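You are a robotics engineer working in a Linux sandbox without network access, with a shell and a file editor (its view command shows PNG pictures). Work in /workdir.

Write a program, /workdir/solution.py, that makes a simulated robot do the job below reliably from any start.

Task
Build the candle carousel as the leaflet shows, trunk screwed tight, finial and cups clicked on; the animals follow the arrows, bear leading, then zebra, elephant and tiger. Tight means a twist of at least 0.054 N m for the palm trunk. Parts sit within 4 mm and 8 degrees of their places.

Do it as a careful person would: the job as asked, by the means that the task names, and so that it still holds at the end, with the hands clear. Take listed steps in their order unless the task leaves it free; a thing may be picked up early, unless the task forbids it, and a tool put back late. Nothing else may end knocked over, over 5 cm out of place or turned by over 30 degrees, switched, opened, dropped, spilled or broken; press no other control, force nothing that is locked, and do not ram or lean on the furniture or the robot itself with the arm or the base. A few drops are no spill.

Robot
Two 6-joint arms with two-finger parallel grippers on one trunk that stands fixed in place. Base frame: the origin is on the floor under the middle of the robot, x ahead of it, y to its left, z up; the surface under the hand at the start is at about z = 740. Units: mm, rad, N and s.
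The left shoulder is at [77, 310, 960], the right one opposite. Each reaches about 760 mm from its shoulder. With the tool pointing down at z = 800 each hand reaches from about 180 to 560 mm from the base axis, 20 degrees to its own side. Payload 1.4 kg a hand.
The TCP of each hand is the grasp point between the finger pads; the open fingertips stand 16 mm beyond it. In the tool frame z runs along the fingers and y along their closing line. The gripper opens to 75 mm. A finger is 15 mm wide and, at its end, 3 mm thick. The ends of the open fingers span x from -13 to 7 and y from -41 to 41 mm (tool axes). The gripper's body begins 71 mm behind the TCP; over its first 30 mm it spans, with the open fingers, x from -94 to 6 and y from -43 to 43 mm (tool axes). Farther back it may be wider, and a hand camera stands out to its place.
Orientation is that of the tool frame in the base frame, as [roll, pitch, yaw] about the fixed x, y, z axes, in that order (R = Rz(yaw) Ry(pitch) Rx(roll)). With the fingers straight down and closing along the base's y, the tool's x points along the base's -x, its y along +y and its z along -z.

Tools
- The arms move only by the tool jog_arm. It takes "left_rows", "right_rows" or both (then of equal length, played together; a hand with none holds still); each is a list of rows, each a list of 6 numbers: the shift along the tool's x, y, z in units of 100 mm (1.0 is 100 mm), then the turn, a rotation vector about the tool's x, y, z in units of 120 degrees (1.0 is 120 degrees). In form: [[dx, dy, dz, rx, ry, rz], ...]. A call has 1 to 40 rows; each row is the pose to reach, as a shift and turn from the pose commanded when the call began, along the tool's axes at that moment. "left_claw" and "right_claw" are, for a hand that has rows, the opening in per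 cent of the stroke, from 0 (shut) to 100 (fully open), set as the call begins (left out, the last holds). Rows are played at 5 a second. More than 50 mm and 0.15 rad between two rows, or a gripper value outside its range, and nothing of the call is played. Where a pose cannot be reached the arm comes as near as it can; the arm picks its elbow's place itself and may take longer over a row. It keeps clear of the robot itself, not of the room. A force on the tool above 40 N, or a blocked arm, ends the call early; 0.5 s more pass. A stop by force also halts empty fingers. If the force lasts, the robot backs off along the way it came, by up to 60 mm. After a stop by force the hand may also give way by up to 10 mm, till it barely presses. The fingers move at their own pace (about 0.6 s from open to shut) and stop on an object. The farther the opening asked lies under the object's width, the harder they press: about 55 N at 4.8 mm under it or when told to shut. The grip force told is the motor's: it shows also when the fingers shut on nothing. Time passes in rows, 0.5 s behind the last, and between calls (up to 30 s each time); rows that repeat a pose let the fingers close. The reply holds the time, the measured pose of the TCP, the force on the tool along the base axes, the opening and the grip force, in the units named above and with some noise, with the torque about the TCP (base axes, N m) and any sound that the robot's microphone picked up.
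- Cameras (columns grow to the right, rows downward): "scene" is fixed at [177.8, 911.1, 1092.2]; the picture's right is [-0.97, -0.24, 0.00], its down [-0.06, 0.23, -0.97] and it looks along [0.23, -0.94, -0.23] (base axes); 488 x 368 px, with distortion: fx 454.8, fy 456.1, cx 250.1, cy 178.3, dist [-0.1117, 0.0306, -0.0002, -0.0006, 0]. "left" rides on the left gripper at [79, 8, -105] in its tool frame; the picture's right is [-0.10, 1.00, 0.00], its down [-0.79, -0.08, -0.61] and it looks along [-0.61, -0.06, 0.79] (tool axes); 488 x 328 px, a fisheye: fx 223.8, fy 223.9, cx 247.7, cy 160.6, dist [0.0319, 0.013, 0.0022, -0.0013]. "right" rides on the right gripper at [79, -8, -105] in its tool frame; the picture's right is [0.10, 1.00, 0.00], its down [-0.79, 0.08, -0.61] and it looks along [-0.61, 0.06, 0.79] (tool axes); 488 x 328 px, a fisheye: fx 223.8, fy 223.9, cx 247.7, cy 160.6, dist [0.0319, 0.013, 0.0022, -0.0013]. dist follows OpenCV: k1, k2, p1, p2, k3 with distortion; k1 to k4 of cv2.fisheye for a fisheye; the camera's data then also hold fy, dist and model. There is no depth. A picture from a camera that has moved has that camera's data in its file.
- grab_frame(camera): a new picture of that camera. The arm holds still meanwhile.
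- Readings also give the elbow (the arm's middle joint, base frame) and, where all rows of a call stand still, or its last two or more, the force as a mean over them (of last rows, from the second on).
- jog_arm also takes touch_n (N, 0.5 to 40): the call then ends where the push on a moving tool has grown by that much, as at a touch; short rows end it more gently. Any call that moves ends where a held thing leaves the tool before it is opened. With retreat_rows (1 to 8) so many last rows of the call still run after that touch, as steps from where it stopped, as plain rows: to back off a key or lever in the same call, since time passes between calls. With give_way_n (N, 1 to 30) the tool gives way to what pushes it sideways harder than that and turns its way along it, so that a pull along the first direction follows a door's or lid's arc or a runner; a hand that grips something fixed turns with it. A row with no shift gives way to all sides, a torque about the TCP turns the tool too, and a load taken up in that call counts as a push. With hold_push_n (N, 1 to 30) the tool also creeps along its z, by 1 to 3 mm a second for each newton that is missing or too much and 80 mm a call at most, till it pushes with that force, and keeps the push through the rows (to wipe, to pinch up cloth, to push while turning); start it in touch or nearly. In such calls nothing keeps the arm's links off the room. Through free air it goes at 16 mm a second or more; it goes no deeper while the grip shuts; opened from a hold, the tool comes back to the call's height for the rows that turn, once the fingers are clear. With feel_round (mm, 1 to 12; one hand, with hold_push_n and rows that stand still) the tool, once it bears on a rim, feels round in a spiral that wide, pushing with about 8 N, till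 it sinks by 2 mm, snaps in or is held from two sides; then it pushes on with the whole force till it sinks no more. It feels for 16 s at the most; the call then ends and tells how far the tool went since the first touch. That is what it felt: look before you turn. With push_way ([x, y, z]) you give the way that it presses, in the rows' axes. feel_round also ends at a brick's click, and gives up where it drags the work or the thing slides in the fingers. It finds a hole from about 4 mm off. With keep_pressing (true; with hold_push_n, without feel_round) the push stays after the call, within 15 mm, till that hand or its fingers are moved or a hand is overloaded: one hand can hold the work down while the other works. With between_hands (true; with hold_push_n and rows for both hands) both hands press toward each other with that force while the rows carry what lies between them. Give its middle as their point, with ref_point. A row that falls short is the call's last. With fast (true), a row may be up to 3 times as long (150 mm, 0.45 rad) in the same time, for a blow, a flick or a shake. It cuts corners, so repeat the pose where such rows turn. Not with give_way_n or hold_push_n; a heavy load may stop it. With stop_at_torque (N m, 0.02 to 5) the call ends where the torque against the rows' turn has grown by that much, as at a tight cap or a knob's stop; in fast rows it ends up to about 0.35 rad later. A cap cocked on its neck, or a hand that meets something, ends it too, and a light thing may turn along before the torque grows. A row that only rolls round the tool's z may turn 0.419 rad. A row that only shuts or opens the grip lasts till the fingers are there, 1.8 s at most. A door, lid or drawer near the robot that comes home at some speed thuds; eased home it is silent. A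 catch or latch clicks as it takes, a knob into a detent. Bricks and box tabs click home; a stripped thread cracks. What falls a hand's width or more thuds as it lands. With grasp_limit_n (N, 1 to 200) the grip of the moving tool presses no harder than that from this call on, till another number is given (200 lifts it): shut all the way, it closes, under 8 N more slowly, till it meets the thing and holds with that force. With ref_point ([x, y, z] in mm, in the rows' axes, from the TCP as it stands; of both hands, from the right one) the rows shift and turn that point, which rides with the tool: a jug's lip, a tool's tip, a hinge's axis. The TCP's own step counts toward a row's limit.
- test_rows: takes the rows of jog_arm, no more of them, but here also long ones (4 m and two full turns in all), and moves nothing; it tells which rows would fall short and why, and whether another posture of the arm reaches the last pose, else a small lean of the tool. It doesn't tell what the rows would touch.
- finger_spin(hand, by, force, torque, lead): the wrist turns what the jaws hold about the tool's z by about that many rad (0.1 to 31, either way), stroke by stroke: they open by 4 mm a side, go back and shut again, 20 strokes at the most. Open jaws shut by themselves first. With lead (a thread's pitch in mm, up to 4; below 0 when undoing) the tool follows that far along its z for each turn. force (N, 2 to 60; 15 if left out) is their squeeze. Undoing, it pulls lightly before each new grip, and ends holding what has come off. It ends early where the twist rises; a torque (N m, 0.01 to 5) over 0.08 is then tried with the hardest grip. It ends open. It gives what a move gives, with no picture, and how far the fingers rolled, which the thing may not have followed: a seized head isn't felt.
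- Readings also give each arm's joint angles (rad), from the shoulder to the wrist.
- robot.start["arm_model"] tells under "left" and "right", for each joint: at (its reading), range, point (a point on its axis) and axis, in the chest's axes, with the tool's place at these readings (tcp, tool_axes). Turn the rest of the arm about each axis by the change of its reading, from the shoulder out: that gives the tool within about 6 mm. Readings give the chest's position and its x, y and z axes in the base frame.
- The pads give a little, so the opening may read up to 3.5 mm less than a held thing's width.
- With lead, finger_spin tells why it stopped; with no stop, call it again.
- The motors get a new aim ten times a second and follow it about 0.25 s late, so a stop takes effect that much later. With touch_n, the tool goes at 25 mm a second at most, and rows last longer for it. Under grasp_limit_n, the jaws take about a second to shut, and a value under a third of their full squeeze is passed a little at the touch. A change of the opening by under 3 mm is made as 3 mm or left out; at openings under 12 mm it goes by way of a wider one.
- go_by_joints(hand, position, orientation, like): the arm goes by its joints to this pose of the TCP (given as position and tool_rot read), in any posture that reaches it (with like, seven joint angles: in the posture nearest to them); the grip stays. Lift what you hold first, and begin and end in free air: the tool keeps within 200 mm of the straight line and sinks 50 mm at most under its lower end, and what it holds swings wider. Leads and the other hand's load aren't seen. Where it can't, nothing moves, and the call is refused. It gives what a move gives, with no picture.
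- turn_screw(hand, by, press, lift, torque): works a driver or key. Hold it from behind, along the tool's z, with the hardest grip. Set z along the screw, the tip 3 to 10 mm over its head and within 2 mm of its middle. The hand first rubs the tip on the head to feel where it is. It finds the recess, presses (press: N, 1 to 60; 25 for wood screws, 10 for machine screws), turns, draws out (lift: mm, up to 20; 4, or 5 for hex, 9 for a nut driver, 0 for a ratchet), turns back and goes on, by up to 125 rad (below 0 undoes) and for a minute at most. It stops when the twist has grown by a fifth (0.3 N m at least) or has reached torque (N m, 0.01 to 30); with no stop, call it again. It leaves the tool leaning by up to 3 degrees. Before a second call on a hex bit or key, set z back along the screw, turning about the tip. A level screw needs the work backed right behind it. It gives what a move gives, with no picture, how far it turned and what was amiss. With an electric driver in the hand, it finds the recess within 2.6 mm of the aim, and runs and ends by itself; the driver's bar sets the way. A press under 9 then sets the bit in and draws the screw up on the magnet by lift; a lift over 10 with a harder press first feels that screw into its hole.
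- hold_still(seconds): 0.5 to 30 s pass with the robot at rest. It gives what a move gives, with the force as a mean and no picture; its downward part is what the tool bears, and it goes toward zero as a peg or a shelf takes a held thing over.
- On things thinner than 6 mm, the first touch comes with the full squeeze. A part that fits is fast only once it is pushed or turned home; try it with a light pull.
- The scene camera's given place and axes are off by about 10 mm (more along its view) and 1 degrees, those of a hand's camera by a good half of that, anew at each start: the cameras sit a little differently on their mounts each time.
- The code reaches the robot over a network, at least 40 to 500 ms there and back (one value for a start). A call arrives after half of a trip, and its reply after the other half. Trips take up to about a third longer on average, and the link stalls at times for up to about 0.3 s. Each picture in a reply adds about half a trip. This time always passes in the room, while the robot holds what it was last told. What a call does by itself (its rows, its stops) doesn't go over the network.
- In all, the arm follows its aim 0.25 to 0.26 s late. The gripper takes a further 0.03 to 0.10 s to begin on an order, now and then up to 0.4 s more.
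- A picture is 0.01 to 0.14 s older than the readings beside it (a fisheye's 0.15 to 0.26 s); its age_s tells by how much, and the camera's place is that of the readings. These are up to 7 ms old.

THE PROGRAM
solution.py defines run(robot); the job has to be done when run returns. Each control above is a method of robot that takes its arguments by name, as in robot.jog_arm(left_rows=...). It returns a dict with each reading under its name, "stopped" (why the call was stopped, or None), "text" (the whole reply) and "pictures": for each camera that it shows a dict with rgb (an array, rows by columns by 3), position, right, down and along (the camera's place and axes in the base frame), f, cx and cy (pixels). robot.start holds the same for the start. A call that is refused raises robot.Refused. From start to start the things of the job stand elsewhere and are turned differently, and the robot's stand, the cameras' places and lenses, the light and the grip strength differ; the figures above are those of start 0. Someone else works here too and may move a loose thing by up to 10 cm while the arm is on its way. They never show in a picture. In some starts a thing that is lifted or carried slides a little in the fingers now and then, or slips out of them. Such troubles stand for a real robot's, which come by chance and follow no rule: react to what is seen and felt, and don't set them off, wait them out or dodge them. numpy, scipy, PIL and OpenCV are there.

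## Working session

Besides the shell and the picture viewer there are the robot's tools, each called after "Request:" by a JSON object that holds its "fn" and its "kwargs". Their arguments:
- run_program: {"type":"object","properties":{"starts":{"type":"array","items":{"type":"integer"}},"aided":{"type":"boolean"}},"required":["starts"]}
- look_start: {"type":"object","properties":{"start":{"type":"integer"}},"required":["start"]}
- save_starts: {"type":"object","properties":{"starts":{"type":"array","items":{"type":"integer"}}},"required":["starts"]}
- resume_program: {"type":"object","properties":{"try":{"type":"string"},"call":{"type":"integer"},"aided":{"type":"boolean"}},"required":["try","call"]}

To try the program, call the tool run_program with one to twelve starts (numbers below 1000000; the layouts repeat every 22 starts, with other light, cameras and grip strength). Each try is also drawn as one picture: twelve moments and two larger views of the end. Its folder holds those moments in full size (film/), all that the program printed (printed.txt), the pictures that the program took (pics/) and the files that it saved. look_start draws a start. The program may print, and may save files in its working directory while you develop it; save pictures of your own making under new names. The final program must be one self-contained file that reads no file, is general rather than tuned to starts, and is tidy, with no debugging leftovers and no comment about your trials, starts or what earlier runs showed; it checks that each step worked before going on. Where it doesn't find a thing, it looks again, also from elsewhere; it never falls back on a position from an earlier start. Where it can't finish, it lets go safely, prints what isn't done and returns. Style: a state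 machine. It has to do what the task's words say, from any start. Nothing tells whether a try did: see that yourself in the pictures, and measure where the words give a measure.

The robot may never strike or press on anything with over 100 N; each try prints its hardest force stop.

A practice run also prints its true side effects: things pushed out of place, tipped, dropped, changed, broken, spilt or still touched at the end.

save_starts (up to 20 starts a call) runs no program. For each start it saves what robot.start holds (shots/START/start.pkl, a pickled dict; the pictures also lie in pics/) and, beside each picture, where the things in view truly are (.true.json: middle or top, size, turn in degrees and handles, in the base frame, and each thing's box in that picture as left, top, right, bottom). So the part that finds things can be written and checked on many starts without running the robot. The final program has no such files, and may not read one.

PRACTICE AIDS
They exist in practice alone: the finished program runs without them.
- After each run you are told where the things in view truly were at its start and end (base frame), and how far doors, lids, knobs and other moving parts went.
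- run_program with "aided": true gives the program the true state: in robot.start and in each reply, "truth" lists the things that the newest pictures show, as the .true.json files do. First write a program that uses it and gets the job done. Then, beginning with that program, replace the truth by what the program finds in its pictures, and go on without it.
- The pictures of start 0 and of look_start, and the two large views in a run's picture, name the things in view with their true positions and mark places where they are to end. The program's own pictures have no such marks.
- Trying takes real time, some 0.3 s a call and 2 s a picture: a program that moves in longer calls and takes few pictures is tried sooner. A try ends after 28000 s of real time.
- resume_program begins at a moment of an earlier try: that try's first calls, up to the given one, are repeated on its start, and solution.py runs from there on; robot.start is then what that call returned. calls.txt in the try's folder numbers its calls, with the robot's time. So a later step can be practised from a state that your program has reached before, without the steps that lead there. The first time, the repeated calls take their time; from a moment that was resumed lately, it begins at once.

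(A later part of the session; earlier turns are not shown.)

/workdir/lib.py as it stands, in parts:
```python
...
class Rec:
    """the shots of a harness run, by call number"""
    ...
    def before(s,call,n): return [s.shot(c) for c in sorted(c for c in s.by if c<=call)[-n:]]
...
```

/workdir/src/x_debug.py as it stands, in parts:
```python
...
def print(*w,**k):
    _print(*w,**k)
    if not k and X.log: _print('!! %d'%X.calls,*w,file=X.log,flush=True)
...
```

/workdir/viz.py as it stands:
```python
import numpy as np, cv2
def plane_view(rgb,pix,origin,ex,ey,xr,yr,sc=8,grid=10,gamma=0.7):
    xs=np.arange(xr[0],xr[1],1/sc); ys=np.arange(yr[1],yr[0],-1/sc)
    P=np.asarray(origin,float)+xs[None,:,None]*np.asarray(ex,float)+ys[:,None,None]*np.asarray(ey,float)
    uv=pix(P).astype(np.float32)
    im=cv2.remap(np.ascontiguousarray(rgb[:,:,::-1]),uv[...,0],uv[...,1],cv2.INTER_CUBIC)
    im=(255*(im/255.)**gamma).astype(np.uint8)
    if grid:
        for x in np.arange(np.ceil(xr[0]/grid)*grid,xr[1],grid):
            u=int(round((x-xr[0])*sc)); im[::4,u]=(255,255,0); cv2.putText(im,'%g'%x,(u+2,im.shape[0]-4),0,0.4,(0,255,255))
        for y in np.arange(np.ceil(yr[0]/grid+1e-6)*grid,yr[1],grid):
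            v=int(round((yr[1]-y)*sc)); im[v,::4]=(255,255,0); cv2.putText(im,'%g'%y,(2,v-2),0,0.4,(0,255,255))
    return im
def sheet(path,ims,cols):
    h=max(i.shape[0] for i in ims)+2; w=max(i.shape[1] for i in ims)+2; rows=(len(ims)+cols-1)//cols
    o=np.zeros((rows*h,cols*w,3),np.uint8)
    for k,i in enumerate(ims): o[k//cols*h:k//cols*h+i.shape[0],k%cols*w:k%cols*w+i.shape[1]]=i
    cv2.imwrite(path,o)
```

```bash
cd /workdir; cat src/h_plan.py src/j_stock.py
```

```text
# ------------------------------------------------- planning grips and moves

SPINS = rot_z(np.radians(np.arange(0, 360, 10)))
PAD_POINTS = np.array([(0, 0, 3), (0, 0, 7), (1.5, 0, 11)])   # where the pads may meet a part, in the tool's axes
PICK_SLACK, DROP_SLACK = 14.0, 8.0   # how much wider than a part the fingers stand, mm
LIFTS = (0, 25)                      # the heights over a loose part at which the hand needs room, mm
EXTRA_MOVE = 6.0                     # the cost of setting a part down on the way
AWKWARD = 8.0                        # a part that costs more to pick is first brought nearer
TRAIL = 153.0                        # the towed base swivels about a point this far behind the cup, mm

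# The leaflet's steps, and how many parts each takes.
STEPS = {"collar": 1, "turntable": 1, **dict.fromkeys(ANIMALS, 1), "trunk": 1, "crown": 1, "fan": 1, "finial": 1,
         "cup": 4, "candle": 4}

# Where a part is gripped: heights over its underside, and its width there.
GRIPS = {"collar": ((9, 12), 20), "turntable": ((25,), 20), "trunk": ((60, 50, 38), 17.5), "crown": ((16.5, 19), 16),
         "fan": ((21, 24), 22), "finial": ((15.5,), 20.5), "cup": ((23, 26), 17.5), "candle": ((43, 31), 13),
         **{name: ((24,), 13) for name in ANIMALS}}

# A fallen animal is stood up by its ends: the height, the middle and the length at which they are gripped.
END_GRIPS = {"bear": (24, 3.0, 38.5), "zebra": (6, 0.0, 30.0), "elephant": (20, 2.5, 39.5), "tiger": (26, 1.7, 41.0)}

# The thing that takes a part, how high over its underside, how far the part goes down from its first touch,
# and how much of that it may slide by itself.
FITS = {"collar": ("base", BASE_TOP, 42, 30), "turntable": ("base", 34, 26, 12),
        **{name: ("turntable", POCKET_FLOOR, 7, 0) for name in ANIMALS},
        "trunk": ("turntable", 34, 9, 4), "crown": ("trunk", 70, 60, 45), "fan": ("trunk", 92, 38, 24),
        "finial": ("fan", 29, 9, 1), "cup": ("base", BASE_TOP, 9, 2), "candle": ("cup", 14, 16, 5)}


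class Seat:
    """The place of a part on the thing that takes it."""

    def __init__(self, name, host, offset=(0, 0, 0), yaw=0.0):
        self.name, self.host, self.yaw, self.cost = name, host, yaw, 0.0
        _, height, self.depth, self.slide = FITS[name]
        self.position = height * UP + offset
        self.lifts = self.slide, self.depth + 14

    def thing(self, host=None):
        host = host or self.host
        return Thing(self.name, host.point(self.position), rot_z(host.yaw() + self.yaw))


def pocket(name, turntable, angle):
    """An animal's seat; it faces anticlockwise, as the arrows do."""
    return Seat(name, turntable, POCKET_RADIUS * heading(angle), angle + np.pi / 2)


def free_seats(room, name):
    """The seats that the next part of some name may take."""
    hosts = [thing for thing in room.carousel() if thing.name == FITS[name][0]]
    if name == "turntable":
        return [Seat(name, base, yaw=bearing(base.position - SHOULDER["right"]) + np.pi / 4 - base.yaw()) for base in hosts]
    if name in ANIMALS:
        placed = [thing for thing in room.carousel() if thing.name in ANIMALS]
        angles = [bearing(other.seat.position) + (ANIMALS.index(other.name) - ANIMALS.index(name)) * np.pi / 2 for other in placed]
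        return [pocket(name, hosts[0], angle) for angle in angles[:1] or QUARTERS]
    offsets = STUD_RADIUS * heading(QUARTERS + np.pi / 4) if name == "cup" else np.zeros((1, 3))
    seats = [Seat(name, host, offset) for host in hosts for offset in offsets]
    return [seat for seat in seats
            if all(norm(seat.thing().position - other.position) > 20 for other in room.named(name) if other.seat)]


class Holds:
    """Ways to hold a part: its places and axes in the tool's axes, its width, and how poor each way is."""

    def __init__(self, name, positions, axes, widths, costs, spins=SPINS, spare=1.0):
        self.name, self.positions, self.axes, self.widths, self.costs = name, positions, axes, widths, costs
        self.spins, self.spare = spins[:1] if name in ANIMALS else spins, spare

    @classmethod
    @cache
    def of(cls, name, fallen=False):
        """The usual holds, square to the part."""
        heights, width = GRIPS[name]
        grips = [(height * UP, spin, width, 0.8 * k) for k, height in enumerate(heights)
                 for spin in ((0, np.pi) if name in ANIMALS else (0,))]
        if fallen:
            height, middle, length = END_GRIPS[name]
            grips += [(np.array([middle, 0, height]), spin, length, 0.0) for spin in (-np.pi / 2, np.pi / 2)]
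        rows = [(pad - point @ tool_axes(spin, pitch), tool_axes(spin, pitch).T, width,
                 cost + (pad[2] / 8) ** 2 + 0.8 * (pitch - 0.2) ** 2)
                for point, spin, width, cost in grips for pitch in np.radians(np.arange(-175, 181, 5)) for pad in PAD_POINTS]
        holds = cls(name, *map(np.array, zip(*rows)))
        balls = np.array([hand_balls("right", width + 5) for width in holds.widths])
        gaps = SHAPES[name].distance(((balls[..., :3] - holds.positions[:, None]) @ holds.axes - UP).reshape(-1, 3))
        return holds.only((gaps.reshape(len(rows), -1) > balls[..., 3] * 1.2).all(1))

    @classmethod
    def at(cls, part):
        """The usual holds for a part as it rests."""
        return cls.of(part.name, part.name in ANIMALS and part.axes[2, 2] < 0.7)

    @classmethod
    def stretched(cls, room, part, skip=()):
        """The best holds by the fingers' very ends, askew or from end to end if need be, for a part that is hard to reach."""
        (height, *_), width = GRIPS[part.name]
        yaw, lean, roll = np.radians(np.mgrid[-90:91:6, 7:68:3, -48:49:8].reshape(3, -1))
        tools = tool_axes(yaw, lean) @ rot_z(roll)
        closing, middle = np.abs(tools[:, :, 1] @ part.axes), part.shape.box.mean(0)
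        if part.name in ANIMALS:
            grips = [([x, 0, height + 3], np.arccos(closing[:, 1]) / 0.35, abs(x) / 9) for x in (-9, 0, 9)]
            grips += [([middle[0], 0, height + 2], np.arccos(closing[:, 0]) / 0.2, 0.0)]
        elif abs(part.axes[2, 2]) < 0.7 and part.shape.height < 35:
            grips = [(middle, np.abs(tools[:, 2, 1]) / 0.4, 0.0)]
        else:
            grips = [([0, 0, height + 3], np.arcsin(closing[:, 2]) / 0.6, 0.0)]
        skin, rows = np.vstack([solid.skin(2.5) for solid in part.shape.solids]), []
        for point, askew, cost in grips:
            for pad in np.vstack([PAD_POINTS[1:], PAD_POINTS[-1] + [[0, -4, 0], [0, 4, 0]]]):
                reached = np.any([arm.solve(part.point(point) - tools @ pad, tools)[1] for arm in room.arms], 0)
                for row in np.flatnonzero(reached & (askew < 1)):
                    axes = tools[row].T @ part.axes
                    x, y, z = (pad * [1, 0, 1] + (skin - point) @ axes.T).T
                    between = y[(z < 16) & (x < FINGER_FRONT) & (x > np.interp(-z, -FINGER[:, 0], FINGER[:, 1]))]
                    rows.append((pad - axes @ point - [0, (between.min() + between.max()) / 2, 0], axes,
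                                 max(width, 3 * np.ceil(np.ptp(between) / 3)),
                                 cost + (pad[2] / 8) ** 2 + abs(pad[1]) + 8 * askew[row] ** 2 + 0.3 * max(np.ptp(between) - width, 0)))
        if not rows:
            raise Trouble(f"the {part.name} is out of reach")
        holds = cls(part.name, *map(np.array, zip(*rows)), SPINS[:1])
        costs = np.full(len(rows), np.inf)
        for chunk in np.array_split(np.argsort(holds.costs), len(rows) // 1000 + 1):
            if np.isfinite(costs).sum() < 100:
                costs[chunk] = holds.only(chunk).rate(room, part, PICK_SLACK, LIFTS, skip).min(0)
        return holds.only(np.argsort(costs)[:30], SPINS)

    def only(self, rows, spins=None):
        return Holds(self.name, self.positions[rows], self.axes[rows], self.widths[rows], self.costs[rows],
                     self.spins if spins is None else spins)

    @classmethod
    def single(cls, held, spins=SPINS, leans=(0.0,)):
        """One settled hold; the part may get to its place with some leans about the fingers' closing line."""
        ones = np.ones(len(leans))
        return cls(held.name, np.outer(ones, held.position), rot_y(np.array(leans)) @ held.axes, held.width * ones,
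                   80 * np.abs(leans), spins, spare=0.0)

    def thing(self, row):
        held = Thing(self.name, self.positions[row], self.axes[row])
        held.width = self.widths[row]
        return held

    def options(self, room, arm, thing, slack, lifts, skip=(), push=0.0):
        """For each hold and each turn about the part's axis: the cost, place and axes of the hand."""
        tools = (thing.axes @ self.spins)[None] @ self.axes.mT[:, None]
        places = thing.position - np.matvec(tools, self.positions[:, None])
        costs = np.where((tools[..., 2, 2] < 0.1) & (tools[..., 2, 0] < 0.75) & (np.abs(tools[..., 2, 1]) < 0.6),
                         10 * tools[..., 2, 1] ** 2 + self.costs[:, None] / 2, np.inf)
        for width in np.unique(self.widths):
            for lift in lifts:
                left = np.isfinite(costs) & (self.widths == width)[:, None]
                costs[left] += room.rate(arm, places[left] + lift * UP, tools[left], width + slack, skip,
                                         push * (lift == lifts[0]), self.spare) / len(lifts)
        return costs, places, tools

    def rate(self, room, thing, slack, lifts, skip=(), push=0.0):
        """For each arm and hold the cost of having the part at a place, and at heights over it."""
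        return np.array([self.options(room, arm, thing, slack, lifts, skip, push)[0].min(1) for arm in room.arms])


def rests_for(room, part, attitudes=None):
    """Poses in which a part can be set down on the table; unless attitudes are given, upright or on the way there."""
    upright = part.axes[2, 2]
    attitudes = attitudes or [np.eye(3)] + ([] if upright > 0.9 else [part.axes] if upright > -0.7 else [rot_y(np.pi / 2)])
    return [resting(part.name, spot, rot_z(yaw) @ axes) for spot in room.free_spots(part) for axes in attitudes
            for yaw in (np.arange(7) * 2 * np.pi / 7 if part.name in ANIMALS or axes[2, 2] < 0.9 else [0.0])]


def shunning(holds, shunned):
    """Extra costs for the holds that resemble those that have failed."""
    costs = np.zeros((len(SIDES), len(holds.axes)))
    for side, held in shunned:
        costs[SIDES.index(side)] += 3 * np.exp(-(norm(turn_between(holds.axes, held.axes[None])) / 0.25) ** 2)
    return costs


def plan_transfer(room, part, seats, shunned):
    """The first move of the best way to bring a part to one of some seats, over rests on the table if need be.

    Gives the part, the arm, the hold and where the part is to go.
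    """
    holds = Holds.at(part)
    start = holds.rate(room, part, PICK_SLACK, LIFTS) + shunning(holds, shunned)
    if start.min() > AWKWARD and (part not in room.fetched or np.isinf(start.min())):
        return plan_fetch(room, part, shunned)
    stops, by_ends = list(seats), np.where(holds.widths > GRIPS[part.name][1], np.inf, 0)
    costs = [holds.rate(room, seat.thing(), DROP_SLACK, seat.lifts, [part]) + seat.cost + by_ends for seat in seats]
    onward = np.min(costs, 0)
    if (start + onward).min() > start.min() + onward.min() + EXTRA_MOVE:
        rests = rests_for(room, part)
        at_rest = np.array([holds.rate(room, rest, PICK_SLACK, LIFTS, [part]) for rest in rests])
        for _ in range(2):
            to_go = (at_rest + onward).min((1, 2)) + EXTRA_MOVE
            onward = np.minimum(onward, (at_rest + to_go[:, None, None]).min(0))
        stops += rests
        costs += list(at_rest + to_go[:, None, None])
    total = start + np.array(costs)
    stop, side, row = np.unravel_index(total.argmin(), total.shape)
    trace("plan", part.name, part.position, total.min(), "start", start[side, row], SIDES[side], yp(holds.axes[row].T), holds.positions[row], "->", stops[stop].thing().position if stop < len(seats) else ("rest", stops[stop].position))
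    if not np.isfinite(total.min()):
        raise Trouble(f"no hand can bring the {part.name} to its place")
    return part, room.arms[side], holds.thing(row), stops[stop]


def plan_fetch(room, part, shunned, waiting=()):
    """The move that brings a part, as it rests, to a handy spot; or the same for a loose part that is in its way."""
    holds = Holds.stretched(room, part)
    start = holds.rate(room, part, PICK_SLACK, LIFTS) + shunning(holds, shunned)
    if not np.isfinite(start.min()):
        return plan_fetch(room, in_the_way(room, part, waiting), shunned, (*waiting, part))
    rests = rests_for(room, part, [part.axes if abs(part.axes[2, 2]) < 0.9 else np.diag(np.sign([1, *part.axes[[2, 2], 2]]))])
    total = np.array([start + holds.rate(room, rest, DROP_SLACK, LIFTS, [part]) for rest in rests])
    for stop in np.argsort(total.min((1, 2)))[:8]:
        total[stop] += Holds.at(part).rate(room, rests[stop], PICK_SLACK, LIFTS, [part]).min() - 100
    stop, side, row = np.unravel_index(total.argmin(), total.shape)
    trace("fetch", part.name, part.position, total.min() + 100, "start", start[side, row], SIDES[side], "width", holds.widths[row], "hold", holds.costs[row], "->", rests[stop].position)
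    if not np.isfinite(total.min()):
        raise Trouble(f"no hand can bring the {part.name} nearer")
    return part, room.arms[side], holds.thing(row), rests[stop]


def in_the_way(room, part, waiting):
    """A loose part that keeps the hands from another; tall ones are moved only if nothing else helps."""
    loose = [thing for thing in room.things if thing.name in STEPS and not thing.seat and thing not in (part, *waiting)]
    for movable in ([thing for thing in loose if thing.shape.height < 50], loose):
        holds = Holds.stretched(room, part, movable)
        if np.isfinite(holds.rate(room, part, PICK_SLACK, LIFTS, movable).min()):
            near = [thing for thing in movable if norm(thing.position - part.position) < 260]
            return max(near, key=lambda thing: holds.only([0]).rate(room, part, PICK_SLACK, LIFTS, set(movable) - {thing}).min())
    raise Trouble(f"no hand can get at the {part.name}")


def stranded(room):
    """A loose part that the carousel will make hard to get at by the time that its turn comes, or None."""
    base, later = room.named("base")[0], Room(room.arms)
    later.clutter, built = room.clutter, []
    for name, height, names in (("turntable", 34, (*ANIMALS, "trunk")), ("trunk", 68, ("crown",)), ("crown", 138, ("fan",)),
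                                ("fan", 160, ("finial",)), ("finial", 189, ("cup", "candle"))):
        built.append(Thing(name, base.position + height * UP, shape=MANNED_TURNTABLE if name == "turntable" else None))
        later.things = built + [thing for thing in room.things if thing.name not in [other.name for other in built]]
        for part in room.things:
            if part.name in names and not part.seat and part not in room.fetched:
                if Holds.at(part).rate(later, part, PICK_SLACK, LIFTS).min() > AWKWARD - 3:
                    before, after = (Holds.stretched(r, part).rate(r, part, PICK_SLACK, LIFTS).min() for r in (room, later))
                    if before + 1 < after:
                        return part
    return None


def price_pockets(room, seats):
    """Charges each of the bear's seats with the trouble that the animals behind it will then give."""
    for k, name in enumerate(ANIMALS[1:], 1):
        for animal in room.named(name):
            holds = Holds.of(name)
            start = holds.rate(room, animal, PICK_SLACK, LIFTS)
            for seat in seats:
                behind = pocket(name, seat.host, bearing(seat.position) - k * np.pi / 2)
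                seat.cost += min((start + holds.rate(room, behind.thing(), DROP_SLACK, behind.lifts)).min(), EXTRA_MOVE + 4)


def plan_grip(room, part, push, shunned):
    """The arm and the hold that suit best for pushing down on a seated part."""
    holds = Holds.of(part.name)
    costs = holds.rate(room, part, DROP_SLACK, (0, 14), push=push) + shunning(holds, shunned)
    side, row = np.unravel_index(costs.argmin(), costs.shape)
    trace("grip plan", part.name, costs.min(), SIDES[side], yp(holds.axes[row].T), holds.positions[row])
    if not np.isfinite(costs.min()):
        raise Trouble(f"no hand can push on the {part.name}")
    return room.arms[side], holds.thing(row)


def plan_strokes(room, trunk, push):
    """The arm, the hold, the hand's first axes and the angle of the longest clockwise stroke about the trunk."""
    holds = Holds.of("trunk")
    costs, _, tools = map(np.array, zip(*(holds.options(room, arm, trunk, PICK_SLACK, (0,), push=push) for arm in room.arms)))
    costs[:, np.abs(holds.axes[:, 2, 2]) < 0.75] = np.inf
    for steps in (11, 8, 5):
        along = sum(np.roll(costs, k, 2) for k in range(steps + 1))
        best = side, row, _ = np.unravel_index(along.argmin(), along.shape)
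        if np.isfinite(along[best]):
            trace("strokes", SIDES[side], yp(tools[best]), holds.positions[row], steps, along[best] / (steps + 1))
            return room.arms[side], holds.thing(row), tools[best], steps * 2 * np.pi / len(SPINS)
    raise Trouble("no hand has room to turn the trunk")


def plan_tow(room, base):
    """The clicked cup and the free shift by which the base is best drawn into handy range."""
    cups = [cup for cup in room.named("cup") if cup.fast]
    ways, lengths = heading(np.radians(np.arange(160, 270, 10))), np.arange(0, 150, 10.0)
    places = base.position + ways[:, None] * lengths[:, None]
    leeway = room.leeway(places[:, :, None] + 98 * heading(np.arange(36) * np.pi / 18), room.carousel()).min(2)
    free = np.logical_and.accumulate(leeway > np.minimum(leeway[:, :1] - 3, 25), 1)
    askew = np.array([np.arccos(ways @ unit((cup.position - base.position) * [1, 1, 0])) for cup in cups])
    costs = np.where(free, np.maximum(range_of(places) - HANDY_RANGE, 0), np.inf) + lengths * (0.2 + askew[..., None] ** 2)
    cup, way, length = np.unravel_index(costs.argmin(), costs.shape)
    return cups[cup], ways[way] * lengths[length]


def towed(base, cup, shift):
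    """Where the base gets to when a cup on it is drawn along a straight line."""
    lead = bearing(cup.position - base.position)
    askew = wrap(lead - bearing(shift))
    swing = rot_z(2 * np.arctan(np.tan(askew / 2) * np.exp(-norm(shift) / TRAIL)) - askew)
    return base.moved(cup.position + shift + swing @ (base.position - cup.position), swing @ base.axes)

# ------------------------------------------------- keeping track of things

GOOD_MATCH, CLEAR_MATCH = 0.42, 0.56
BIG_THINGS = (["base", "rack"], ["turntable"], ["fan", "crown"])
SMALL_THINGS = (["trunk"] + ["candle"] * 4, [*ANIMALS, "collar", "finial"] + ["cup"] * 4)
HOST_DOUBT = {"base": doubt(2, 0.03, 0.6), "turntable": doubt(1.5, 0.08, 0.6), "trunk": doubt(1.5, 0, 0.6, 0.006)}
PROUD = {"trunk": 4.0, "finial": 1.0, "cup": 2.0}   # the parts that get fastened, and how high they stand until then


class Lost(Trouble):
    """A thing is not where it was thought to be."""

    def __init__(self, thing):
        super().__init__(f"the {thing.name} is not where it was")
        self.thing = thing


def sight(room, thing, shots):
    """Where some pictures show a thing that should be near its known place, or None.

    A loose part has to match clearly, unless a search has already found nothing better.
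    """
    if thing in room.carousel():
        due = thing.moved(thing.position + UP * (not thing.fast) * PROUD.get(thing.name, 0))
        prior = HOST_DOUBT.get(thing.name, doubt(1.5, 0, 0.7))
        guesses = [(due, prior), (due, 9 * prior)]
    else:
        spin = 0.0 if is_round(thing.name, thing.axes) else 0.05
        guesses = [(thing, doubt(2.5, spin, 0.6, 0.03 * (thing.axes[2, 2] < 0.999))), (thing, doubt(4, 3 * spin, 2, 0.15))]
        if thing.name in ANIMALS:
            guesses += [(thing.moved(thing.point([shift, 0, 0]), thing.axes @ rot_z(np.pi)), guesses[0][1]) for shift in (0, 5)]
        if thing.name in FOLDS:
            guesses += [(thing.moved(axes=thing.axes @ rot_z(way * 2 / FOLDS[thing.name])), doubt(2.5, 0.1, 0.6)) for way in (-1, 1)]
    seen = best_fit(guesses, shots, room.others(thing))
    trace("sight", thing.name, seen.position, "moved", seen.position - thing.position, np.degrees(turn_between(thing.axes, seen.axes)), seen.match, seen.evidence)
    return seen if seen.match > (GOOD_MATCH if thing.sought or thing in room.carousel() else CLEAR_MATCH) else None


def relocate(room, thing, shots):
    """Takes note of where some pictures show a thing, and gives that pose."""
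    seen = sight(room, thing, shots)
    if seen is None:
        raise Lost(thing)
    room.correct(thing, seen)
    return seen


def align(room, shot, thing, seen):
    """Shifts a picture's camera so that the picture shows a thing where other pictures do."""
    before, shot.doubt = shot.doubt, np.zeros((3, 3))
    shown = fit(seen, [shot], doubt(3.0), room.others(thing))
    trace("aligned", shot.side, seen.position - shown.position, shown.match, shown.evidence)
    if shown.match > GOOD_MATCH:
        shot.place = shot.place + seen.position - shown.position
    shot.doubt = 0.3 * shown.covariance[:3, :3] if shown.match > GOOD_MATCH else before


def sight_on_seat(room, part, seat, shots):
    """The pose in which some pictures show a part on or over a seat, or None, and whether it sits well there."""
    due = seat.thing(relocate(room, seat.host, shots))
    proud = (not part.fast) * PROUD.get(part.name, 0)
    spin = 0.0 if is_round(part.name, due.axes) else 0.1
    guesses = [(due.moved(due.position + proud * UP), doubt(0.7, spin / 2, 1.0, 0.008))]
    guesses += [(due.moved(due.position + height * UP), doubt(2.5, spin, 4, 0.1)) for height in np.arange(3, seat.depth + 4, 9)]
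    seen = best_fit(guesses, shots, room.others(part))
    offset, twist = seen.position - due.position, turn_between(due.axes, seen.axes) * [1, 1, part.name in ANIMALS]
    trace("on seat", part.name, offset, np.degrees(twist), seen.match, "evidence", seen.evidence)
    if seen.match < GOOD_MATCH:
        return None, False
    return seen, norm(offset[:2]) < 3 and offset[2] < 2.7 + proud and norm(twist) < 0.11


def follow_turntable(room, shots):
    """Takes note of how far the turntable has turned, going by its animals' paints, and gives that angle."""
    turntable, angles = room.named("turntable")[0], np.radians(np.arange(-180, 180, 2))
    scores = np.zeros(len(angles))
    for animal in room.carousel():
        if animal.name in ANIMALS[1:]:
            body = animal.point([[x, 0, z] for x in (-12, -6, 0, 6, 11) for z in (23, 28)]) - turntable.position
            scores += votes(shots, turntable.position + body @ rot_z(angles).mT)[PAINTS_OF[animal.name][0]].mean(1)
    angle = angles[ndimage.gaussian_filter1d(scores, 4, mode="wrap").argmax()] if scores.max() > 0.2 else 0.0
    room.correct(turntable, turntable.moved(axes=rot_z(angle) @ turntable.axes))
    trace("turntable turned", np.degrees(angle), scores.max())
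    return angle


def take_stock(room, chart, groups, rise=0.5):
    """Adds the missing things that a chart shows, and follows those that it shows to have moved."""
    def is_gone(thing):
        shots = nearest_shots(chart.shots, thing.middle(), 4)
        return chart.covers(thing.middle()) and len(shots) > 1 and sight(room, thing, shots) is None

    for group in groups:
        gone = [thing for thing in room.things if thing.name in group and thing not in room.carousel() and is_gone(thing)]
        known = [thing for thing in room.things if thing not in gone]
        wanted = list((Counter(group) - Counter(thing.name for thing in known)).elements())
        for seen in chart.find(wanted, known, rise) if wanted else ():
            trace("found", seen.name, seen.position, seen.axes[:, 2], seen.match, seen.score)
            seen.sought = room.clutter is not None
            room.things.append(seen)
            if len(room.named(seen.name)) > group.count(seen.name):
                room.things.remove(next(thing for thing in room.named(seen.name) if thing in gone))
```

```bash
cd /workdir; cat src/x_debug.py; cat lib.py; cat see.py; cat k3.py; ls runs | tail -20; ls runs/052_start79 | head -30
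```

```text
# ---- debugging harness
import pickle,time,os,json,traceback,sys
np.set_printoptions(precision=1,suppress=True,linewidth=220)
class X: calls=0; truth={}; all=None; log=None; shots=[]; B=None; t=0; state=''
def trace(*w):
    if X.log: print('  %d'%X.calls,*[('%.2f'%x if isinstance(x,float) else x) for x in w],file=X.log,flush=True)
_print=print
def print(*w,**k):
    _print(*w,**k)
    if not k and X.log: _print('!! %d'%X.calls,*w,file=X.log,flush=True)
def yp(R): return '%d/%d'%(np.degrees(bearing(np.cross(R[:,1],UP))),np.degrees(np.arctan2(-R[2,0],-R[2,2])))
class Spy:
    def __init__(s,robot): s.r=robot; s.start=robot.start; s.Refused=robot.Refused
    def __getattr__(s,name):
        def f(**kw):
            r=getattr(s.r,name)(**kw); X.calls+=1; X.t=r.get('t',X.t)
            if r.get('truth'): X.all=r['truth']
            if r.get('stopped') or r.get('heard') or 'out of reach' in r.get('text',''): trace('CALL',name,r.get('stopped'),r.get('heard'),[l for l in r['text'].split('\n') if 'reach' in l])
            return r
        return f
_look=Arm.look
def look(a):
    sh=_look(a); sh.call=X.calls; sh.truth=X.all; sh.state=X.state; sh.held=next((b.load() for b in X.B.room.arms if b.held),None); w=[(b.tcp,b.tool,b.width) for b in X.B.room.arms if b.held]; sh.pic=len(X.shots)
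    X.shots.append(dict(side=sh.side,joints=sh.joints,width=sh.width,tag=X.state,call=X.calls,truth=X.all,slack=sh.slack,worker=w,held=flat(sh.held) if sh.held else None,things=[(t.name,t.position,t.axes) for t in X.B.room.things])); np.save('s%03d.npy'%X.calls,sh.rgb); return sh
Arm.look=look
def flat(t,things=()):
    d={k:v for k,v in vars(t).items() if k not in('shape','seat','gripped')}
    if t.seat: d['seat']={**vars(t.seat),'host':things.index(t.seat.host)}
    return d
def unflat(ds):
    T=[Thing(d['name'],d['position']) for d in ds]
    for t,d in zip(T,ds):
        vars(t).update(d)
        if d.get('seat'):
            t.seat=Seat.__new__(Seat); vars(t.seat).update(d['seat']); t.seat.host=T[d['seat']['host']]
            t.shape=SEATED_SHAPES.get(t.name,t.shape)
    return T
def dump(B):
    room=B.room
    pickle.dump(dict(calls=X.calls,things=[flat(t,room.things) for t in room.things],clutter=(room.clutter.heights,room.clutter.front),side=B.hand.arm.side,last_seen=B.last_seen,
        arms=[{k:(vars(v) if k=='calibration' else v) for k,v in vars(a).items() if k not in('link','held')} for a in room.arms]),open('m%d.pkl'%X.calls,'wb'))
def restore(room,d):
    room.things=unflat(d['things']); C=room.clutter=Clutter.__new__(Clutter); C.heights,C.front=d['clutter']
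    zs=np.arange(C.CORNER[2],C.END[2],C.CELL); C.field=np.float32(ndimage.distance_transform_edt(zs-TABLE>C.heights[...,None])-0.5)*C.CELL
    for a,v in zip(room.arms,d['arms']): v=dict(v); vars(a.calibration).update(v.pop('calibration')); vars(a).update(v)
def run(robot):
    X.log=open('log.txt','w'); B=X.B=Builder(Spy(robot)); opt=json.load(open('/workdir/opt.json')); t0=time.process_time()
    def spy(name):
        f=getattr(B,name)
        def g():
            X.state=name
            if name=='choose':
                dump(B)
                if opt.get('until') and sum(bool(p.seat) and (p.fast or p.name not in PROUD) for p in B.room.things)>=opt['until']: return None
            else: _print('%d t%.0f cpu%.0f'%(X.calls,X.t,time.process_time()-t0),name.upper(),B.part.name if B.part else '',file=X.log,flush=True)
            return f()
        g.__name__=name; setattr(B,name,g)
    for n in 'survey choose plan pick set_down insert verify look_again click screw tow search find_carousel recover inspect finish'.split(): spy(n)
    if robot.start['t']>5:
        d=pickle.load(open('/workdir/runs/%s.pkl'%opt['resume'],'rb')); restore(B.room,d); X.calls=d['calls']; B.hand=B.hands[d['side']]; B.last_seen=d['last_seen']; B.survey=B.choose
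    try: B.run()
    except Exception: _print(traceback.format_exc(),file=X.log); raise
    finally:
        pickle.dump((X.shots,{a.side:vars(a.calibration) for a in B.room.arms}),open('shots2.pkl','wb')); trace('END t%.0f cpu%.0f'%(X.t,time.process_time()-t0))
import pickle,sys,numpy as np,cv2
exec(''.join(open('/workdir/src/'+f).read() for f in sorted(f for f in __import__('os').listdir('/workdir/src') if f.endswith('.py'))))
RACK_CANDLES = np.array([[x, 25.0, RACK_FLOOR] for x in (-102.5, -52.5, -2.5, 47.5)])
from viz import *
import json,glob
np.set_printoptions(precision=2,suppress=True,linewidth=190)
def load(run):
    d=pickle.load(open(f'/workdir/runs/{run}/shots.pkl','rb')); c=pickle.load(open(f'/workdir/runs/{run}/cal.pkl','rb'))
    cals={}
    for s in SIDES:
        cals[s]=Calibration(s); v=c[s].get('values',np.zeros(15)); cals[s].values[:len(v)]=v
    lens={}
    for s in SIDES:
        j=json.load(open((sorted(glob.glob(f'/workdir/runs/{run}/pics/*_{s}.json'))+[f'/workdir/start0/pics/000_{s}.json'])[0]))
        j['rgb']=d[0]['rgb']; lens[s]=Lens(j)
    o=[]
    for x in d:
        sh=Shot(x['rgb'],lens[x['side']],cals[x['side']],x['joints'],x['width']); sh.slack=x['slack']; sh.locate(); sh.tag=x['tag']; sh.truth=x['truth']; o.append(sh)
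    return o,cals

SC=np.r_[[1e3]*6,1,1,1,[1e3]*3,1,1,1,1e3,1e3]
def load_old(run):
    L=pickle.load(open('/workdir/runs/'+run+'/log.pkl','rb')); cal={s:Calibration(s) for s in SIDES}; shots=[]; play={s:0 for s in SIDES}; lastq={}
    for r in L:
        if 'cmd' in r:
            s=r['cmd'][0]; q0=(1 if s=='right' else -1)*r[s+'_joint angles'][0]; w=r[s+'_width']
            play[s]=np.clip(play[s]-(q0-lastq.get(s,q0)),-PLAY,PLAY); lastq[s]=q0
        elif r['tag'] in('cal','claw'):
            s=list(r['pictures'])[0]; p=r['pictures'][s]; q=joints_of_picture(s,p); q[0]+=play[s]
            shots.append(Shot(p['rgb'],Lens(p),cal[s],q,w)); shots[-1].truth=r.get('truth'); shots[-1].tag=r['tag']
    return shots,cal

def overlay(s,things,half=None,px=380,others=(),dots=True):
    t=things[0]; half=half or norm(np.ptp(t.shape.box,axis=0))*0.55; p=t.middle(); sc=px/2/half
    d=unit(p-s.place); ex=unit(np.cross(d,UP)); ey=np.cross(ex,d)
    im=plane_view(s.rgb,s.pixels,p,ex,ey,(-half,half),(-half,half),sc,0)
    for t in things if dots else []:
        P,_=visible_edges(s,t,[o for o in list(things)+list(others) if o is not t]); v=P-s.place; Q=s.place+v*(norm(p-s.place)/(v@d))[:,None]-p
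        for u,w in zip((Q@ex+half)*sc,(half-Q@ey)*sc): cv2.circle(im,(int(u*8),int(w*8)),6,(255,255,0),-1,cv2.LINE_AA,3)
    return im
def truth_things(T):
    o=[]
    for t in T:
        n=t['name'].split()[-1]; R=rot_z(np.radians(t['yaw'])); th=Thing(n,[0,0,0],R)
        c=th.shape.box.mean(0)
        if n in('bear','zebra','elephant','tiger'): x=th.shape.solids[1].outline[:,0]; c[0]=(x.min()+x.max())/2
        th.position=np.array(t['centre'])-R@c
        if not t['tilt']: th.position[2]=t['foot_top_z'][0]
        th.tilt=t['tilt']; o.append(th)
    C=sorted([t for t in o if t.name=='candle'],key=lambda t:t.position[0])
    if len(C)==4 and all(abs(t.position[2]-748)<1 for t in C):
        R=rot_z(bearing(C[3].position-C[0].position)); r=Thing('rack',np.mean([t.position for t in C],0)-R@RACK_CANDLES.mean(0),R); r.tilt=0; o.append(r)
    return o
def all_truth(S):
    T={}
    for s in S:
        for t in s.truth or []: T[(t['name'],tuple(t['centre']))]=t
    return list(T.values())
def best_shots(S,t,n=6):
    p=t.middle(); o=[s for s in S if in_view(s,p[None])[0]]; o.sort(key=lambda s:norm(s.place-p)); return o[:n]
def load_cal(run,upto=None):
    import os
    f=f'/workdir/runs/{run}/d{upto}.pkl'; S,c=load(run); n=upto or sum(s.tag=='cal' for s in S)
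    if os.path.exists(f):
        v,sl=pickle.load(open(f,'rb'))
        for s in SIDES: c[s].values=v[s]; v[s][6:9]=v[s][6:9]@MOUNT[s][1]
        for s,x in zip(S,sl): s.slack=x
    else:
        for s in S: s.slack=np.zeros(6); s.locate()
        calibrate(S[:n],[c['right'],c['left']]); pickle.dump(({s:c[s].values for s in SIDES},[s.slack for s in S]),open(f,'wb'))
    for s in S: s.locate(); s.covered=hand_mask(s,s,3)
    return S,c
RUNS=[f'040_start{n}' for n in range(44,55)]+[f'041_start{n}' for n in range(55,66)]
def mosaic(S,z=750.,step=1.):
    xs=np.arange(900,120,-step); ys=np.arange(620,-620,-step); P=np.stack(np.broadcast_arrays(xs[:,None],ys[None],z),-1)
    best=np.zeros(P.shape[:2]); im=np.zeros(P.shape,np.uint8)
    for s in S:
        v=s.place-P; q=unit(v)[...,2]**4/norm(v)*in_view(s,P); m=q>best; best[m]=q[m]; im[m]=sample(s.rgb,s.pixels(P))[m]
    im=np.ascontiguousarray(im[...,::-1])
    for x in range(200,900,100): im[int((900-x)/step),::6]=(255,255,0); cv2.putText(im,str(x),(2,int((900-x)/step)),0,.4,(0,255,255))
    for y in range(-600,601,100): im[::6,int((620-y)/step)]=(255,255,0); cv2.putText(im,str(y),(int((620-y)/step),im.shape[0]-4),0,.4,(0,255,255))
    return im
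def load_all(k):
    S,c=load_cal(RUNS[k])
    for side in SIDES: c[side].table_hue=table_hue([s for s in S if s.side==side])
    return S,c
PAL=np.array([[0,0,0],[110,110,110],[255,255,255],[255,120,60],[160,220,240],[0,220,255],[30,60,130],[0,128,255],[0,0,255],[0,200,0]],np.uint8)
def load_found(k):
    S,c=load_all(k); K,V=pickle.load(open(f'/workdir/runs/{RUNS[k]}/found.pkl','rb'))
    for s,v in zip(SIDES,V): c[s].values=v; v[6:9]=v[6:9]@MOUNT[s][1]
    for s in S: s.locate()
    o=[]
    for d in K: t=Thing(d['name'],d['position']); vars(t).update(d); o.append(t)
    return S,c,o

class Rec:
    """the shots of a harness run, by call number"""
    def __init__(s,run):
        s.dir=glob.glob(f'/workdir/runs/*{run}')[-1] if not run.startswith('0') else f'/workdir/runs/{run}'
        s.dir=sorted(glob.glob(f'/workdir/runs/*_start{run}'))[-1] if run.isdigit() else s.dir
        s.d,c=pickle.load(open(s.dir+'/shots2.pkl','rb')); s.cal={}; s.lens={}
        for side in SIDES:
            s.cal[side]=Calibration(side); vars(s.cal[side]).update(c[side])
            if os.path.basename(s.dir)<'049': s.cal[side].values[6:9]=s.cal[side].values[6:9]@MOUNT[side][1]
            j=json.load(open((sorted(glob.glob(f'{s.dir}/pics/*_{side}.json')))[0])); j['rgb']=np.zeros((328,488,3)); s.lens[side]=Lens(j)
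        s.by={x['call']:x for x in s.d}
    def shot(s,call):
        x=s.by[call]; sh=Shot(np.load(f'{s.dir}/s{call:03d}.npy'),s.lens[x['side']],s.cal[x['side']],x['joints'],x['width']); sh.call=call; sh.truth=x['truth']; sh.tag=x['tag']
        sh.things=[Thing(*t) for t in x['things']]; sh.held=None
        if x['held']: sh.held=Thing(x['held']['name'],x['held']['position'],x['held']['axes'])
        return sh
    def before(s,call,n): return [s.shot(c) for c in sorted(c for c in s.by if c<=call)[-n:]]
    def room(s,call):
        k=max(int(os.path.basename(f)[1:-4]) for f in glob.glob(s.dir+'/m*.pkl') if int(os.path.basename(f)[1:-4])<=call)
        class L: pass
        arms=[Arm(L,side) for side in SIDES]; room=Room(arms); restore(room,pickle.load(open(f'{s.dir}/m{k}.pkl','rb'))); return room
def label(im,t):
    im=np.ascontiguousarray(im); cv2.putText(im,str(t),(4,14),0,.5,(0,0,0),3); cv2.putText(im,str(t),(4,14),0,.5,(255,255,255),1); return im
# see.py run name call n [call n ...] : close-ups round the believed thing, with full pictures
from lib import *
R=Rec(sys.argv[1]); name=sys.argv[2]; ims=[]
for a in sys.argv[3:]:
    c,n=(a.split(':')+['3'])[:2]
    for s in R.before(int(c),int(n)):
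        if name=='full': ims.append(label(s.rgb[...,::-1],s.call)); continue
        T=[t for t in s.things if t.name==name]+([s.held] if s.held is not None and s.held.name==name else []); T.sort(key=lambda t:norm(t.position-s.tcp))
        if T: ims.append(label(overlay(s,T[:1],half=max(35,norm(np.ptp(T[0].shape.box,axis=0))*0.7),px=300),s.call))
sheet('v/a.png',ims,3 if name=='full' else 6 if len(ims)>9 else 3)
from lib import *
import re
NAMES={'base':'carousel base','collar':'brass collar','turntable':'carousel turntable','crown':'palm crown','fan':'carousel fan','finial':'brass finial','cup':'candle cup','candle':'thin red candle','trunk':'palm trunk',**{a:'wooden '+a for a in ANIMALS}}
def mid(t):
    c=SHAPES[t.name].box.mean(0).copy()
    if t.name in ANIMALS: x=SHAPES[t.name].solids[1].outline[:,0]; c[0]=(x.min()+x.max())/2
    return t.point(c)
def true_of(s,t):
    T=[np.array(x['centre']) for x in s.truth or [] if x['name']==NAMES[t.name]]
    T=[x for x in T if norm(x-mid(t))<25]
    return min(T,key=lambda x:norm(x-mid(t))) if T else np.full(3,np.nan)
def pecks(run):
    L=open(Rec(run).dir+'/log.txt').read().split('\n'); o=[]; look=None
    for l in L:
        w=l.split()
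        if len(w)>2 and w[1:3]==['in','hand']: look=int(w[0])
        if len(w)>2 and w[1]=='peck': o.append((look,w[2],w[3],w[-1],l))
    return o
if __name__=='__main__':
  for run in sys.argv[1:]:
    R=Rec(run); last=None; n=0
    for call,name,ypp,res,l in pecks(run):
        n=n+1 if name==last else 0; last=name
        if n>1 and res!='IN': continue
        S=R.before(call,3); s=S[-1]; hosts=[t for t in s.things if t.name==FITS[name][0]]; host=min(hosts,key=lambda t:norm((t.position-s.held.position)[:2]))
        if name=='finial': host.shape=SEATED_SHAPES['fan']
        h=best_fit([(host,p) for p in (HOST_DOUBT.get(host.name,doubt(1.5,0,.7)),)],S,[t for t in s.things if t is not host]+[s.held])
        to_room=np.kron(np.eye(2),s.tool); p=best_fit([(s.held,to_room@p@to_room.T) for p in (STEADY_GRIP,SLID_GRIP)],[s],pivot=s.tcp+6*s.tool[:,2])
        eh=mid(h)-true_of(s,h); ep=mid(p)-true_of(s,p); F=rot_z(bearing(np.cross(s.tool[:,1],UP)))
        print(run,call,s.side[0],'%-9s %-8s'%(name,ypp),'host',(eh@F).round(1),'held',(ep@F).round(1),'rel',((ep-eh)@F).round(1),'m %.2f %.2f'%(h.match,p.match),res)
042_start32
043_start32
044_start32
045_start61
046_start32
047_start32
048_start67
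048_start69
048_start71
048_start72
048_start73
048_start74
048_start76
048_start79
048_start83
048_start84
051_start74
051_start79
052_start74
052_start79
calls.txt
film
film.png
log.txt
m104.pkl
m1050.pkl
m1071.pkl
m1126.pkl
m1135.pkl
m1136.pkl
m1137.pkl
m1138.pkl
m1139.pkl
m1140.pkl
m1141.pkl
m1142.pkl
m1143.pkl
m1144.pkl
m1145.pkl
m145.pkl
m183.pkl
m241.pkl
m265.pkl
m306.pkl
m345.pkl
m404.pkl
m516.pkl
m554.pkl
m562.pkl
m571.pkl
```

```bash
cd /workdir; grep -n "" runs/052_start79/log.txt | tail -75 | cut -c1-230
```

```text
434:  1071 on seat cup [0.6 0.1 1.7] [ 0.5 -0.6  0. ] 0.76 evidence 228.32
435:1071 t1654 cpu84 PLAN candle
436:  1071 plan candle [461.4 -16.1 747.9] 1.07 start 0.62 left 0/55 [35.2  0.  27.7] -> [ 423.6 -161.8  772. ]
437:1073 t1664 cpu86 PICK candle
438:  1080 sight candle [465.1 -24.8 748.2] moved [ 3.7 -8.7  0.3] [-0.  0. -0.] 0.87 148.41
439:  1085 gripped candle [-0.4  0.2 -0.4] 10.60 [-0.2 -0.5  0.1] -70/54
440:  1087 in hand 10.60 [-6.3 -0.8  3.6] [ 0.8 -3.9 -0.9] 0.83 views 0 total [-6.3 -0.8  3.6] -3.87
441:1087 t1681 cpu86 INSERT candle
442:  1100 watched from 286.55 [ 0.2 -0.6 -0.7] elev 15.89
443:  1100 watched from 287.73 [-0.4 -0.9 -0.1] elev 21.41
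444:  1100 sight cup [ 424.6 -159.3  758.7] moved [0.9 2.5 0.7] [-0. -0.  0.] 0.64 286.72
445:  1100 aligned right [-2.1 -1.   1.5] 0.73 56.50
446:  1100 aligned right [ 1.3  0.6 -1.4] 0.78 62.54
447:  1100 in hand 10.60 [ 0.4  0.1 -1.2] [-0.1  4.3  0.3] 0.72 views 2 total [-5.9 -0.7  2.4] 0.41
448:  1106 peck candle -49/55 [0. 0. 0.] [-0.8  0.3  1.3] to [ -0.8   0.5 -11.7] [-0.9  0.4  0.1] IN
449:  1107 lowered to 2.97 [-1.   2.3  3.8]
450:1109 t1714 cpu87 VERIFY candle
451:  1115 sight cup [ 424.1 -160.2  759.2] moved [-0.5 -0.9  1.2] [-0. -0.  0.] 0.68 188.28
452:  1115 on seat candle [-0.2  0.5  0.2] [ 0.2 -0.6 -0. ] 0.31 evidence 143.69
453:1115 t1721 cpu88 LOOK_AGAIN candle
454:  1125 sight cup [ 423.2 -158.   758.8] moved [-0.9  2.2  0.8] [-0. -0.  0.] 0.78 260.67
455:  1125 on seat candle [0.5 0.4 0.3] [-0.   0.4 -0. ] 0.40 evidence 101.40
456:!! 1125 look_again: the candle is not where it was
457:1125 t1742 cpu88 RECOVER candle
458:1126 t1744 cpu88 SEARCH 
459:  1135 sight rack [411.3 -37.4 740.6] moved [-0.3  0.2  0.4] [ 0.  -0.  -0.1] 0.86 346.12
460:  1135 sight candle [311.6  -1.8 747.8] moved [ 0.4  3.2 -0.2] [ 0. -0.  0.] 0.89 55.79
461:  1135 sight candle [410.4 -11.3 748.3] moved [-0.6  1.1  0.4] [-0.  0.  0.] 0.75 36.61
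462:  1135 found candle [ 408.8 -139.9  746.9] [-0.7  0.7  0. ] 0.81 0.86
463:1135 t1769 cpu90 PLAN candle
464:  1135 fetch candle [ 408.8 -139.9  746.9] inf start 7.58 right width 21.00 hold 7.76 -> [ 500.8 -413.   746.5]
465:!! 1135 plan: no hand can bring the candle nearer
466:1135 t1769 cpu94 RECOVER candle
467:1136 t1775 cpu94 PLAN candle
468:  1136 fetch candle [ 408.8 -139.9  746.9] inf start 7.58 right width 21.00 hold 7.76 -> [ 500.8 -413.   746.5]
469:!! 1136 plan: no hand can bring the candle nearer
470:1136 t1775 cpu97 RECOVER candle
471:1137 t1780 cpu97 PLAN candle
472:  1137 fetch candle [ 408.8 -139.9  746.9] inf start 7.58 right width 21.00 hold 7.76 -> [ 500.8 -413.   746.5]
473:!! 1137 plan: no hand can bring the candle nearer
474:1137 t1780 cpu101 RECOVER candle
475:1138 t1784 cpu101 PLAN candle
476:  1138 fetch candle [ 408.8 -139.9  746.9] inf start 7.58 right width 21.00 hold 7.76 -> [ 500.8 -413.   746.5]
477:!! 1138 plan: no hand can bring the candle nearer
478:1138 t1784 cpu104 RECOVER candle
479:1139 t1789 cpu104 PLAN candle
480:  1139 fetch candle [ 408.8 -139.9  746.9] inf start 7.58 right width 21.00 hold 7.76 -> [ 500.8 -413.   746.5]
481:!! 1139 plan: no hand can bring the candle nearer
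482:1139 t1789 cpu107 RECOVER candle
483:1140 t1793 cpu107 PLAN candle
484:  1140 fetch candle [ 408.8 -139.9  746.9] inf start 7.58 right width 21.00 hold 7.76 -> [ 500.8 -413.   746.5]
485:!! 1140 plan: no hand can bring the candle nearer
486:1140 t1793 cpu110 RECOVER candle
487:1141 t1798 cpu110 PLAN candle
488:  1141 fetch candle [ 408.8 -139.9  746.9] inf start 7.58 right width 21.00 hold 7.76 -> [ 500.8 -413.   746.5]
489:!! 1141 plan: no hand can bring the candle nearer
490:1141 t1798 cpu113 RECOVER candle
491:1142 t1802 cpu113 PLAN candle
492:  1142 fetch candle [ 408.8 -139.9  746.9] inf start 7.58 right width 21.00 hold 7.76 -> [ 500.8 -413.   746.5]
493:!! 1142 plan: no hand can bring the candle nearer
494:1142 t1802 cpu117 RECOVER candle
495:1143 t1806 cpu117 PLAN candle
496:  1143 fetch candle [ 408.8 -139.9  746.9] inf start 7.58 right width 21.00 hold 7.76 -> [ 500.8 -413.   746.5]
497:!! 1143 plan: no hand can bring the candle nearer
498:1143 t1806 cpu120 RECOVER candle
499:1144 t1810 cpu120 PLAN candle
500:  1144 fetch candle [ 408.8 -139.9  746.9] inf start 7.58 right width 21.00 hold 7.76 -> [ 500.8 -413.   746.5]
501:!! 1144 plan: no hand can bring the candle nearer
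502:1144 t1810 cpu123 RECOVER candle
503:1145 t1815 cpu123 PLAN candle
504:  1145 fetch candle [ 408.8 -139.9  746.9] inf start 7.58 right width 21.00 hold 7.76 -> [ 500.8 -413.   746.5]
505:!! 1145 plan: no hand can bring the candle nearer
506:1145 t1815 cpu126 FINISH candle
507:!! 1147 not done: candle, candle, candle, candle
508:  1147 END t1823 cpu126
```

```bash
cd /workdir; export OMP_NUM_THREADS=1; python3 see.py 052_start79 full 1125:12; python3 - <<'E'
from lib import *
R=Rec('052_start79')
for s in R.before(1135,18):
    print(s.call,s.side,s.tcp,[(t['centre'],t['tilt']) for t in s.truth if 'thin red' in t['name']])
E
sed -n 1100,1128p runs/052_start79/calls.txt | cut -c1-200
```

```text
1080 left [462.28 -15.36 825.63] [([314.0, -6.0, 779.0], 0), ([364.0, -10.0, 779.0], 0), ([414.0, -13.0, 779.0], 0), ([464.0, -17.0, 779.0], 0)]
1087 left [464.26 -23.04 819.81] [([314.0, -6.0, 779.0], 0), ([364.0, -10.0, 779.0], 0), ([414.0, -13.0, 779.0], 0), ([465.0, -17.0, 806.0], 1)]
1089 left [ 451.65 -129.25  875.65] [([314.0, -6.0, 779.0], 0), ([364.0, -10.0, 779.0], 0), ([414.0, -13.0, 779.0], 0), ([450.0, -124.0, 862.0], 4)]
1091 left [ 385.56 -184.02  872.53] [([314.0, -6.0, 779.0], 0), ([364.0, -10.0, 779.0], 0), ([414.0, -13.0, 779.0], 0), ([383.0, -179.0, 859.0], 4)]
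1093 left [ 417.68 -155.76  844.5 ] [([314.0, -6.0, 779.0], 0), ([364.0, -10.0, 779.0], 0), ([414.0, -13.0, 779.0], 0), ([417.0, -150.0, 831.0], 4)]
1096 right [ 281.8  -146.99  896.22] [([314.0, -6.0, 779.0], 0), ([364.0, -10.0, 779.0], 0), ([414.0, -13.0, 779.0], 0), ([417.0, -150.0, 831.0], 4)]
1098 right [ 337.22 -263.55  914.45] [([314.0, -6.0, 779.0], 0), ([364.0, -10.0, 779.0], 0), ([414.0, -13.0, 779.0], 0), ([417.0, -149.0, 831.0], 4)]
1111 left [ 420.24 -154.65  860.66] [([314.0, -6.0, 779.0], 0), ([364.0, -10.0, 779.0], 0), ([414.0, -13.0, 779.0], 0), ([392.0, -118.0, 746.0], 90)]
1113 left [ 385.83 -183.37  889.35] [([314.0, -6.0, 779.0], 0), ([364.0, -10.0, 779.0], 0), ([414.0, -13.0, 779.0], 0), ([392.0, -118.0, 746.0], 90)]
1115 left [ 453.89 -126.82  890.09] [([314.0, -6.0, 779.0], 0), ([364.0, -10.0, 779.0], 0), ([414.0, -13.0, 779.0], 0), ([392.0, -118.0, 746.0], 90)]
1119 right [ 409.29 -120.22  900.81] [([314.0, -6.0, 779.0], 0), ([364.0, -10.0, 779.0], 0), ([414.0, -13.0, 779.0], 0), ([392.0, -118.0, 746.0], 90)]
1121 right [ 387.09 -114.54  889.42] [([314.0, -6.0, 779.0], 0), ([364.0, -10.0, 779.0], 0), ([414.0, -13.0, 779.0], 0), ([392.0, -118.0, 746.0], 90)]
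1123 right [ 366.05 -157.35  890.79] [([314.0, -6.0, 779.0], 0), ([364.0, -10.0, 779.0], 0), ([414.0, -13.0, 779.0], 0), ([392.0, -118.0, 746.0], 90)]
1125 right [ 409.97 -123.02  900.57] [([314.0, -6.0, 779.0], 0), ([364.0, -10.0, 779.0], 0), ([414.0, -13.0, 779.0], 0), ([392.0, -118.0, 746.0], 90)]
1128 right [384.38 -82.62 886.95] [([314.0, -6.0, 779.0], 0), ([364.0, -10.0, 779.0], 0), ([414.0, -13.0, 779.0], 0), ([392.0, -118.0, 746.0], 90)]
1130 right [ 387.5  -127.77  843.62] [([314.0, -6.0, 779.0], 0), ([364.0, -10.0, 779.0], 0), ([414.0, -13.0, 779.0], 0), ([392.0, -118.0, 746.0], 90)]
1132 right [ 378.75 -250.63  874.52] [([314.0, -6.0, 779.0], 0), ([364.0, -10.0, 779.0], 0), ([414.0, -13.0, 779.0], 0), ([392.0, -118.0, 746.0], 90)]
1135 right [ 409.77 -117.73  845.99] [([314.0, -6.0, 779.0], 0), ([364.0, -10.0, 779.0], 0), ([414.0, -13.0, 779.0], 0), ([392.0, -118.0, 746.0], 90)]
1100 1702.3 s go_by_joints
1101 1703.9 s jog_arm
1102 1705.3 s jog_arm
1103 1706.4 s jog_arm
1104 1707.5 s jog_arm
1105 1708.6 s jog_arm
1106 1710.1 s jog_arm
1107 1711.3 s jog_arm
1108 1712.8 s jog_arm
1109 1713.9 s jog_arm
1110 1716.0 s jog_arm
1111 1716.2 s grab_frame
1112 1717.8 s jog_arm
1113 1718.0 s grab_frame
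1114 1720.6 s jog_arm
1115 1720.8 s grab_frame
1116 1725.6 s jog_arm
1117 1726.6 s go_by_joints
1118 1729.9 s jog_arm
1119 1730.0 s grab_frame
1120 1735.0 s jog_arm
1121 1735.2 s grab_frame
1122 1737.8 s jog_arm
1123 1737.9 s grab_frame
1124 1742.0 s jog_arm
1125 1742.1 s grab_frame
1126 1743.7 s hold_still
1127 1749.5 s jog_arm
1128 1749.6 s grab_frame
```

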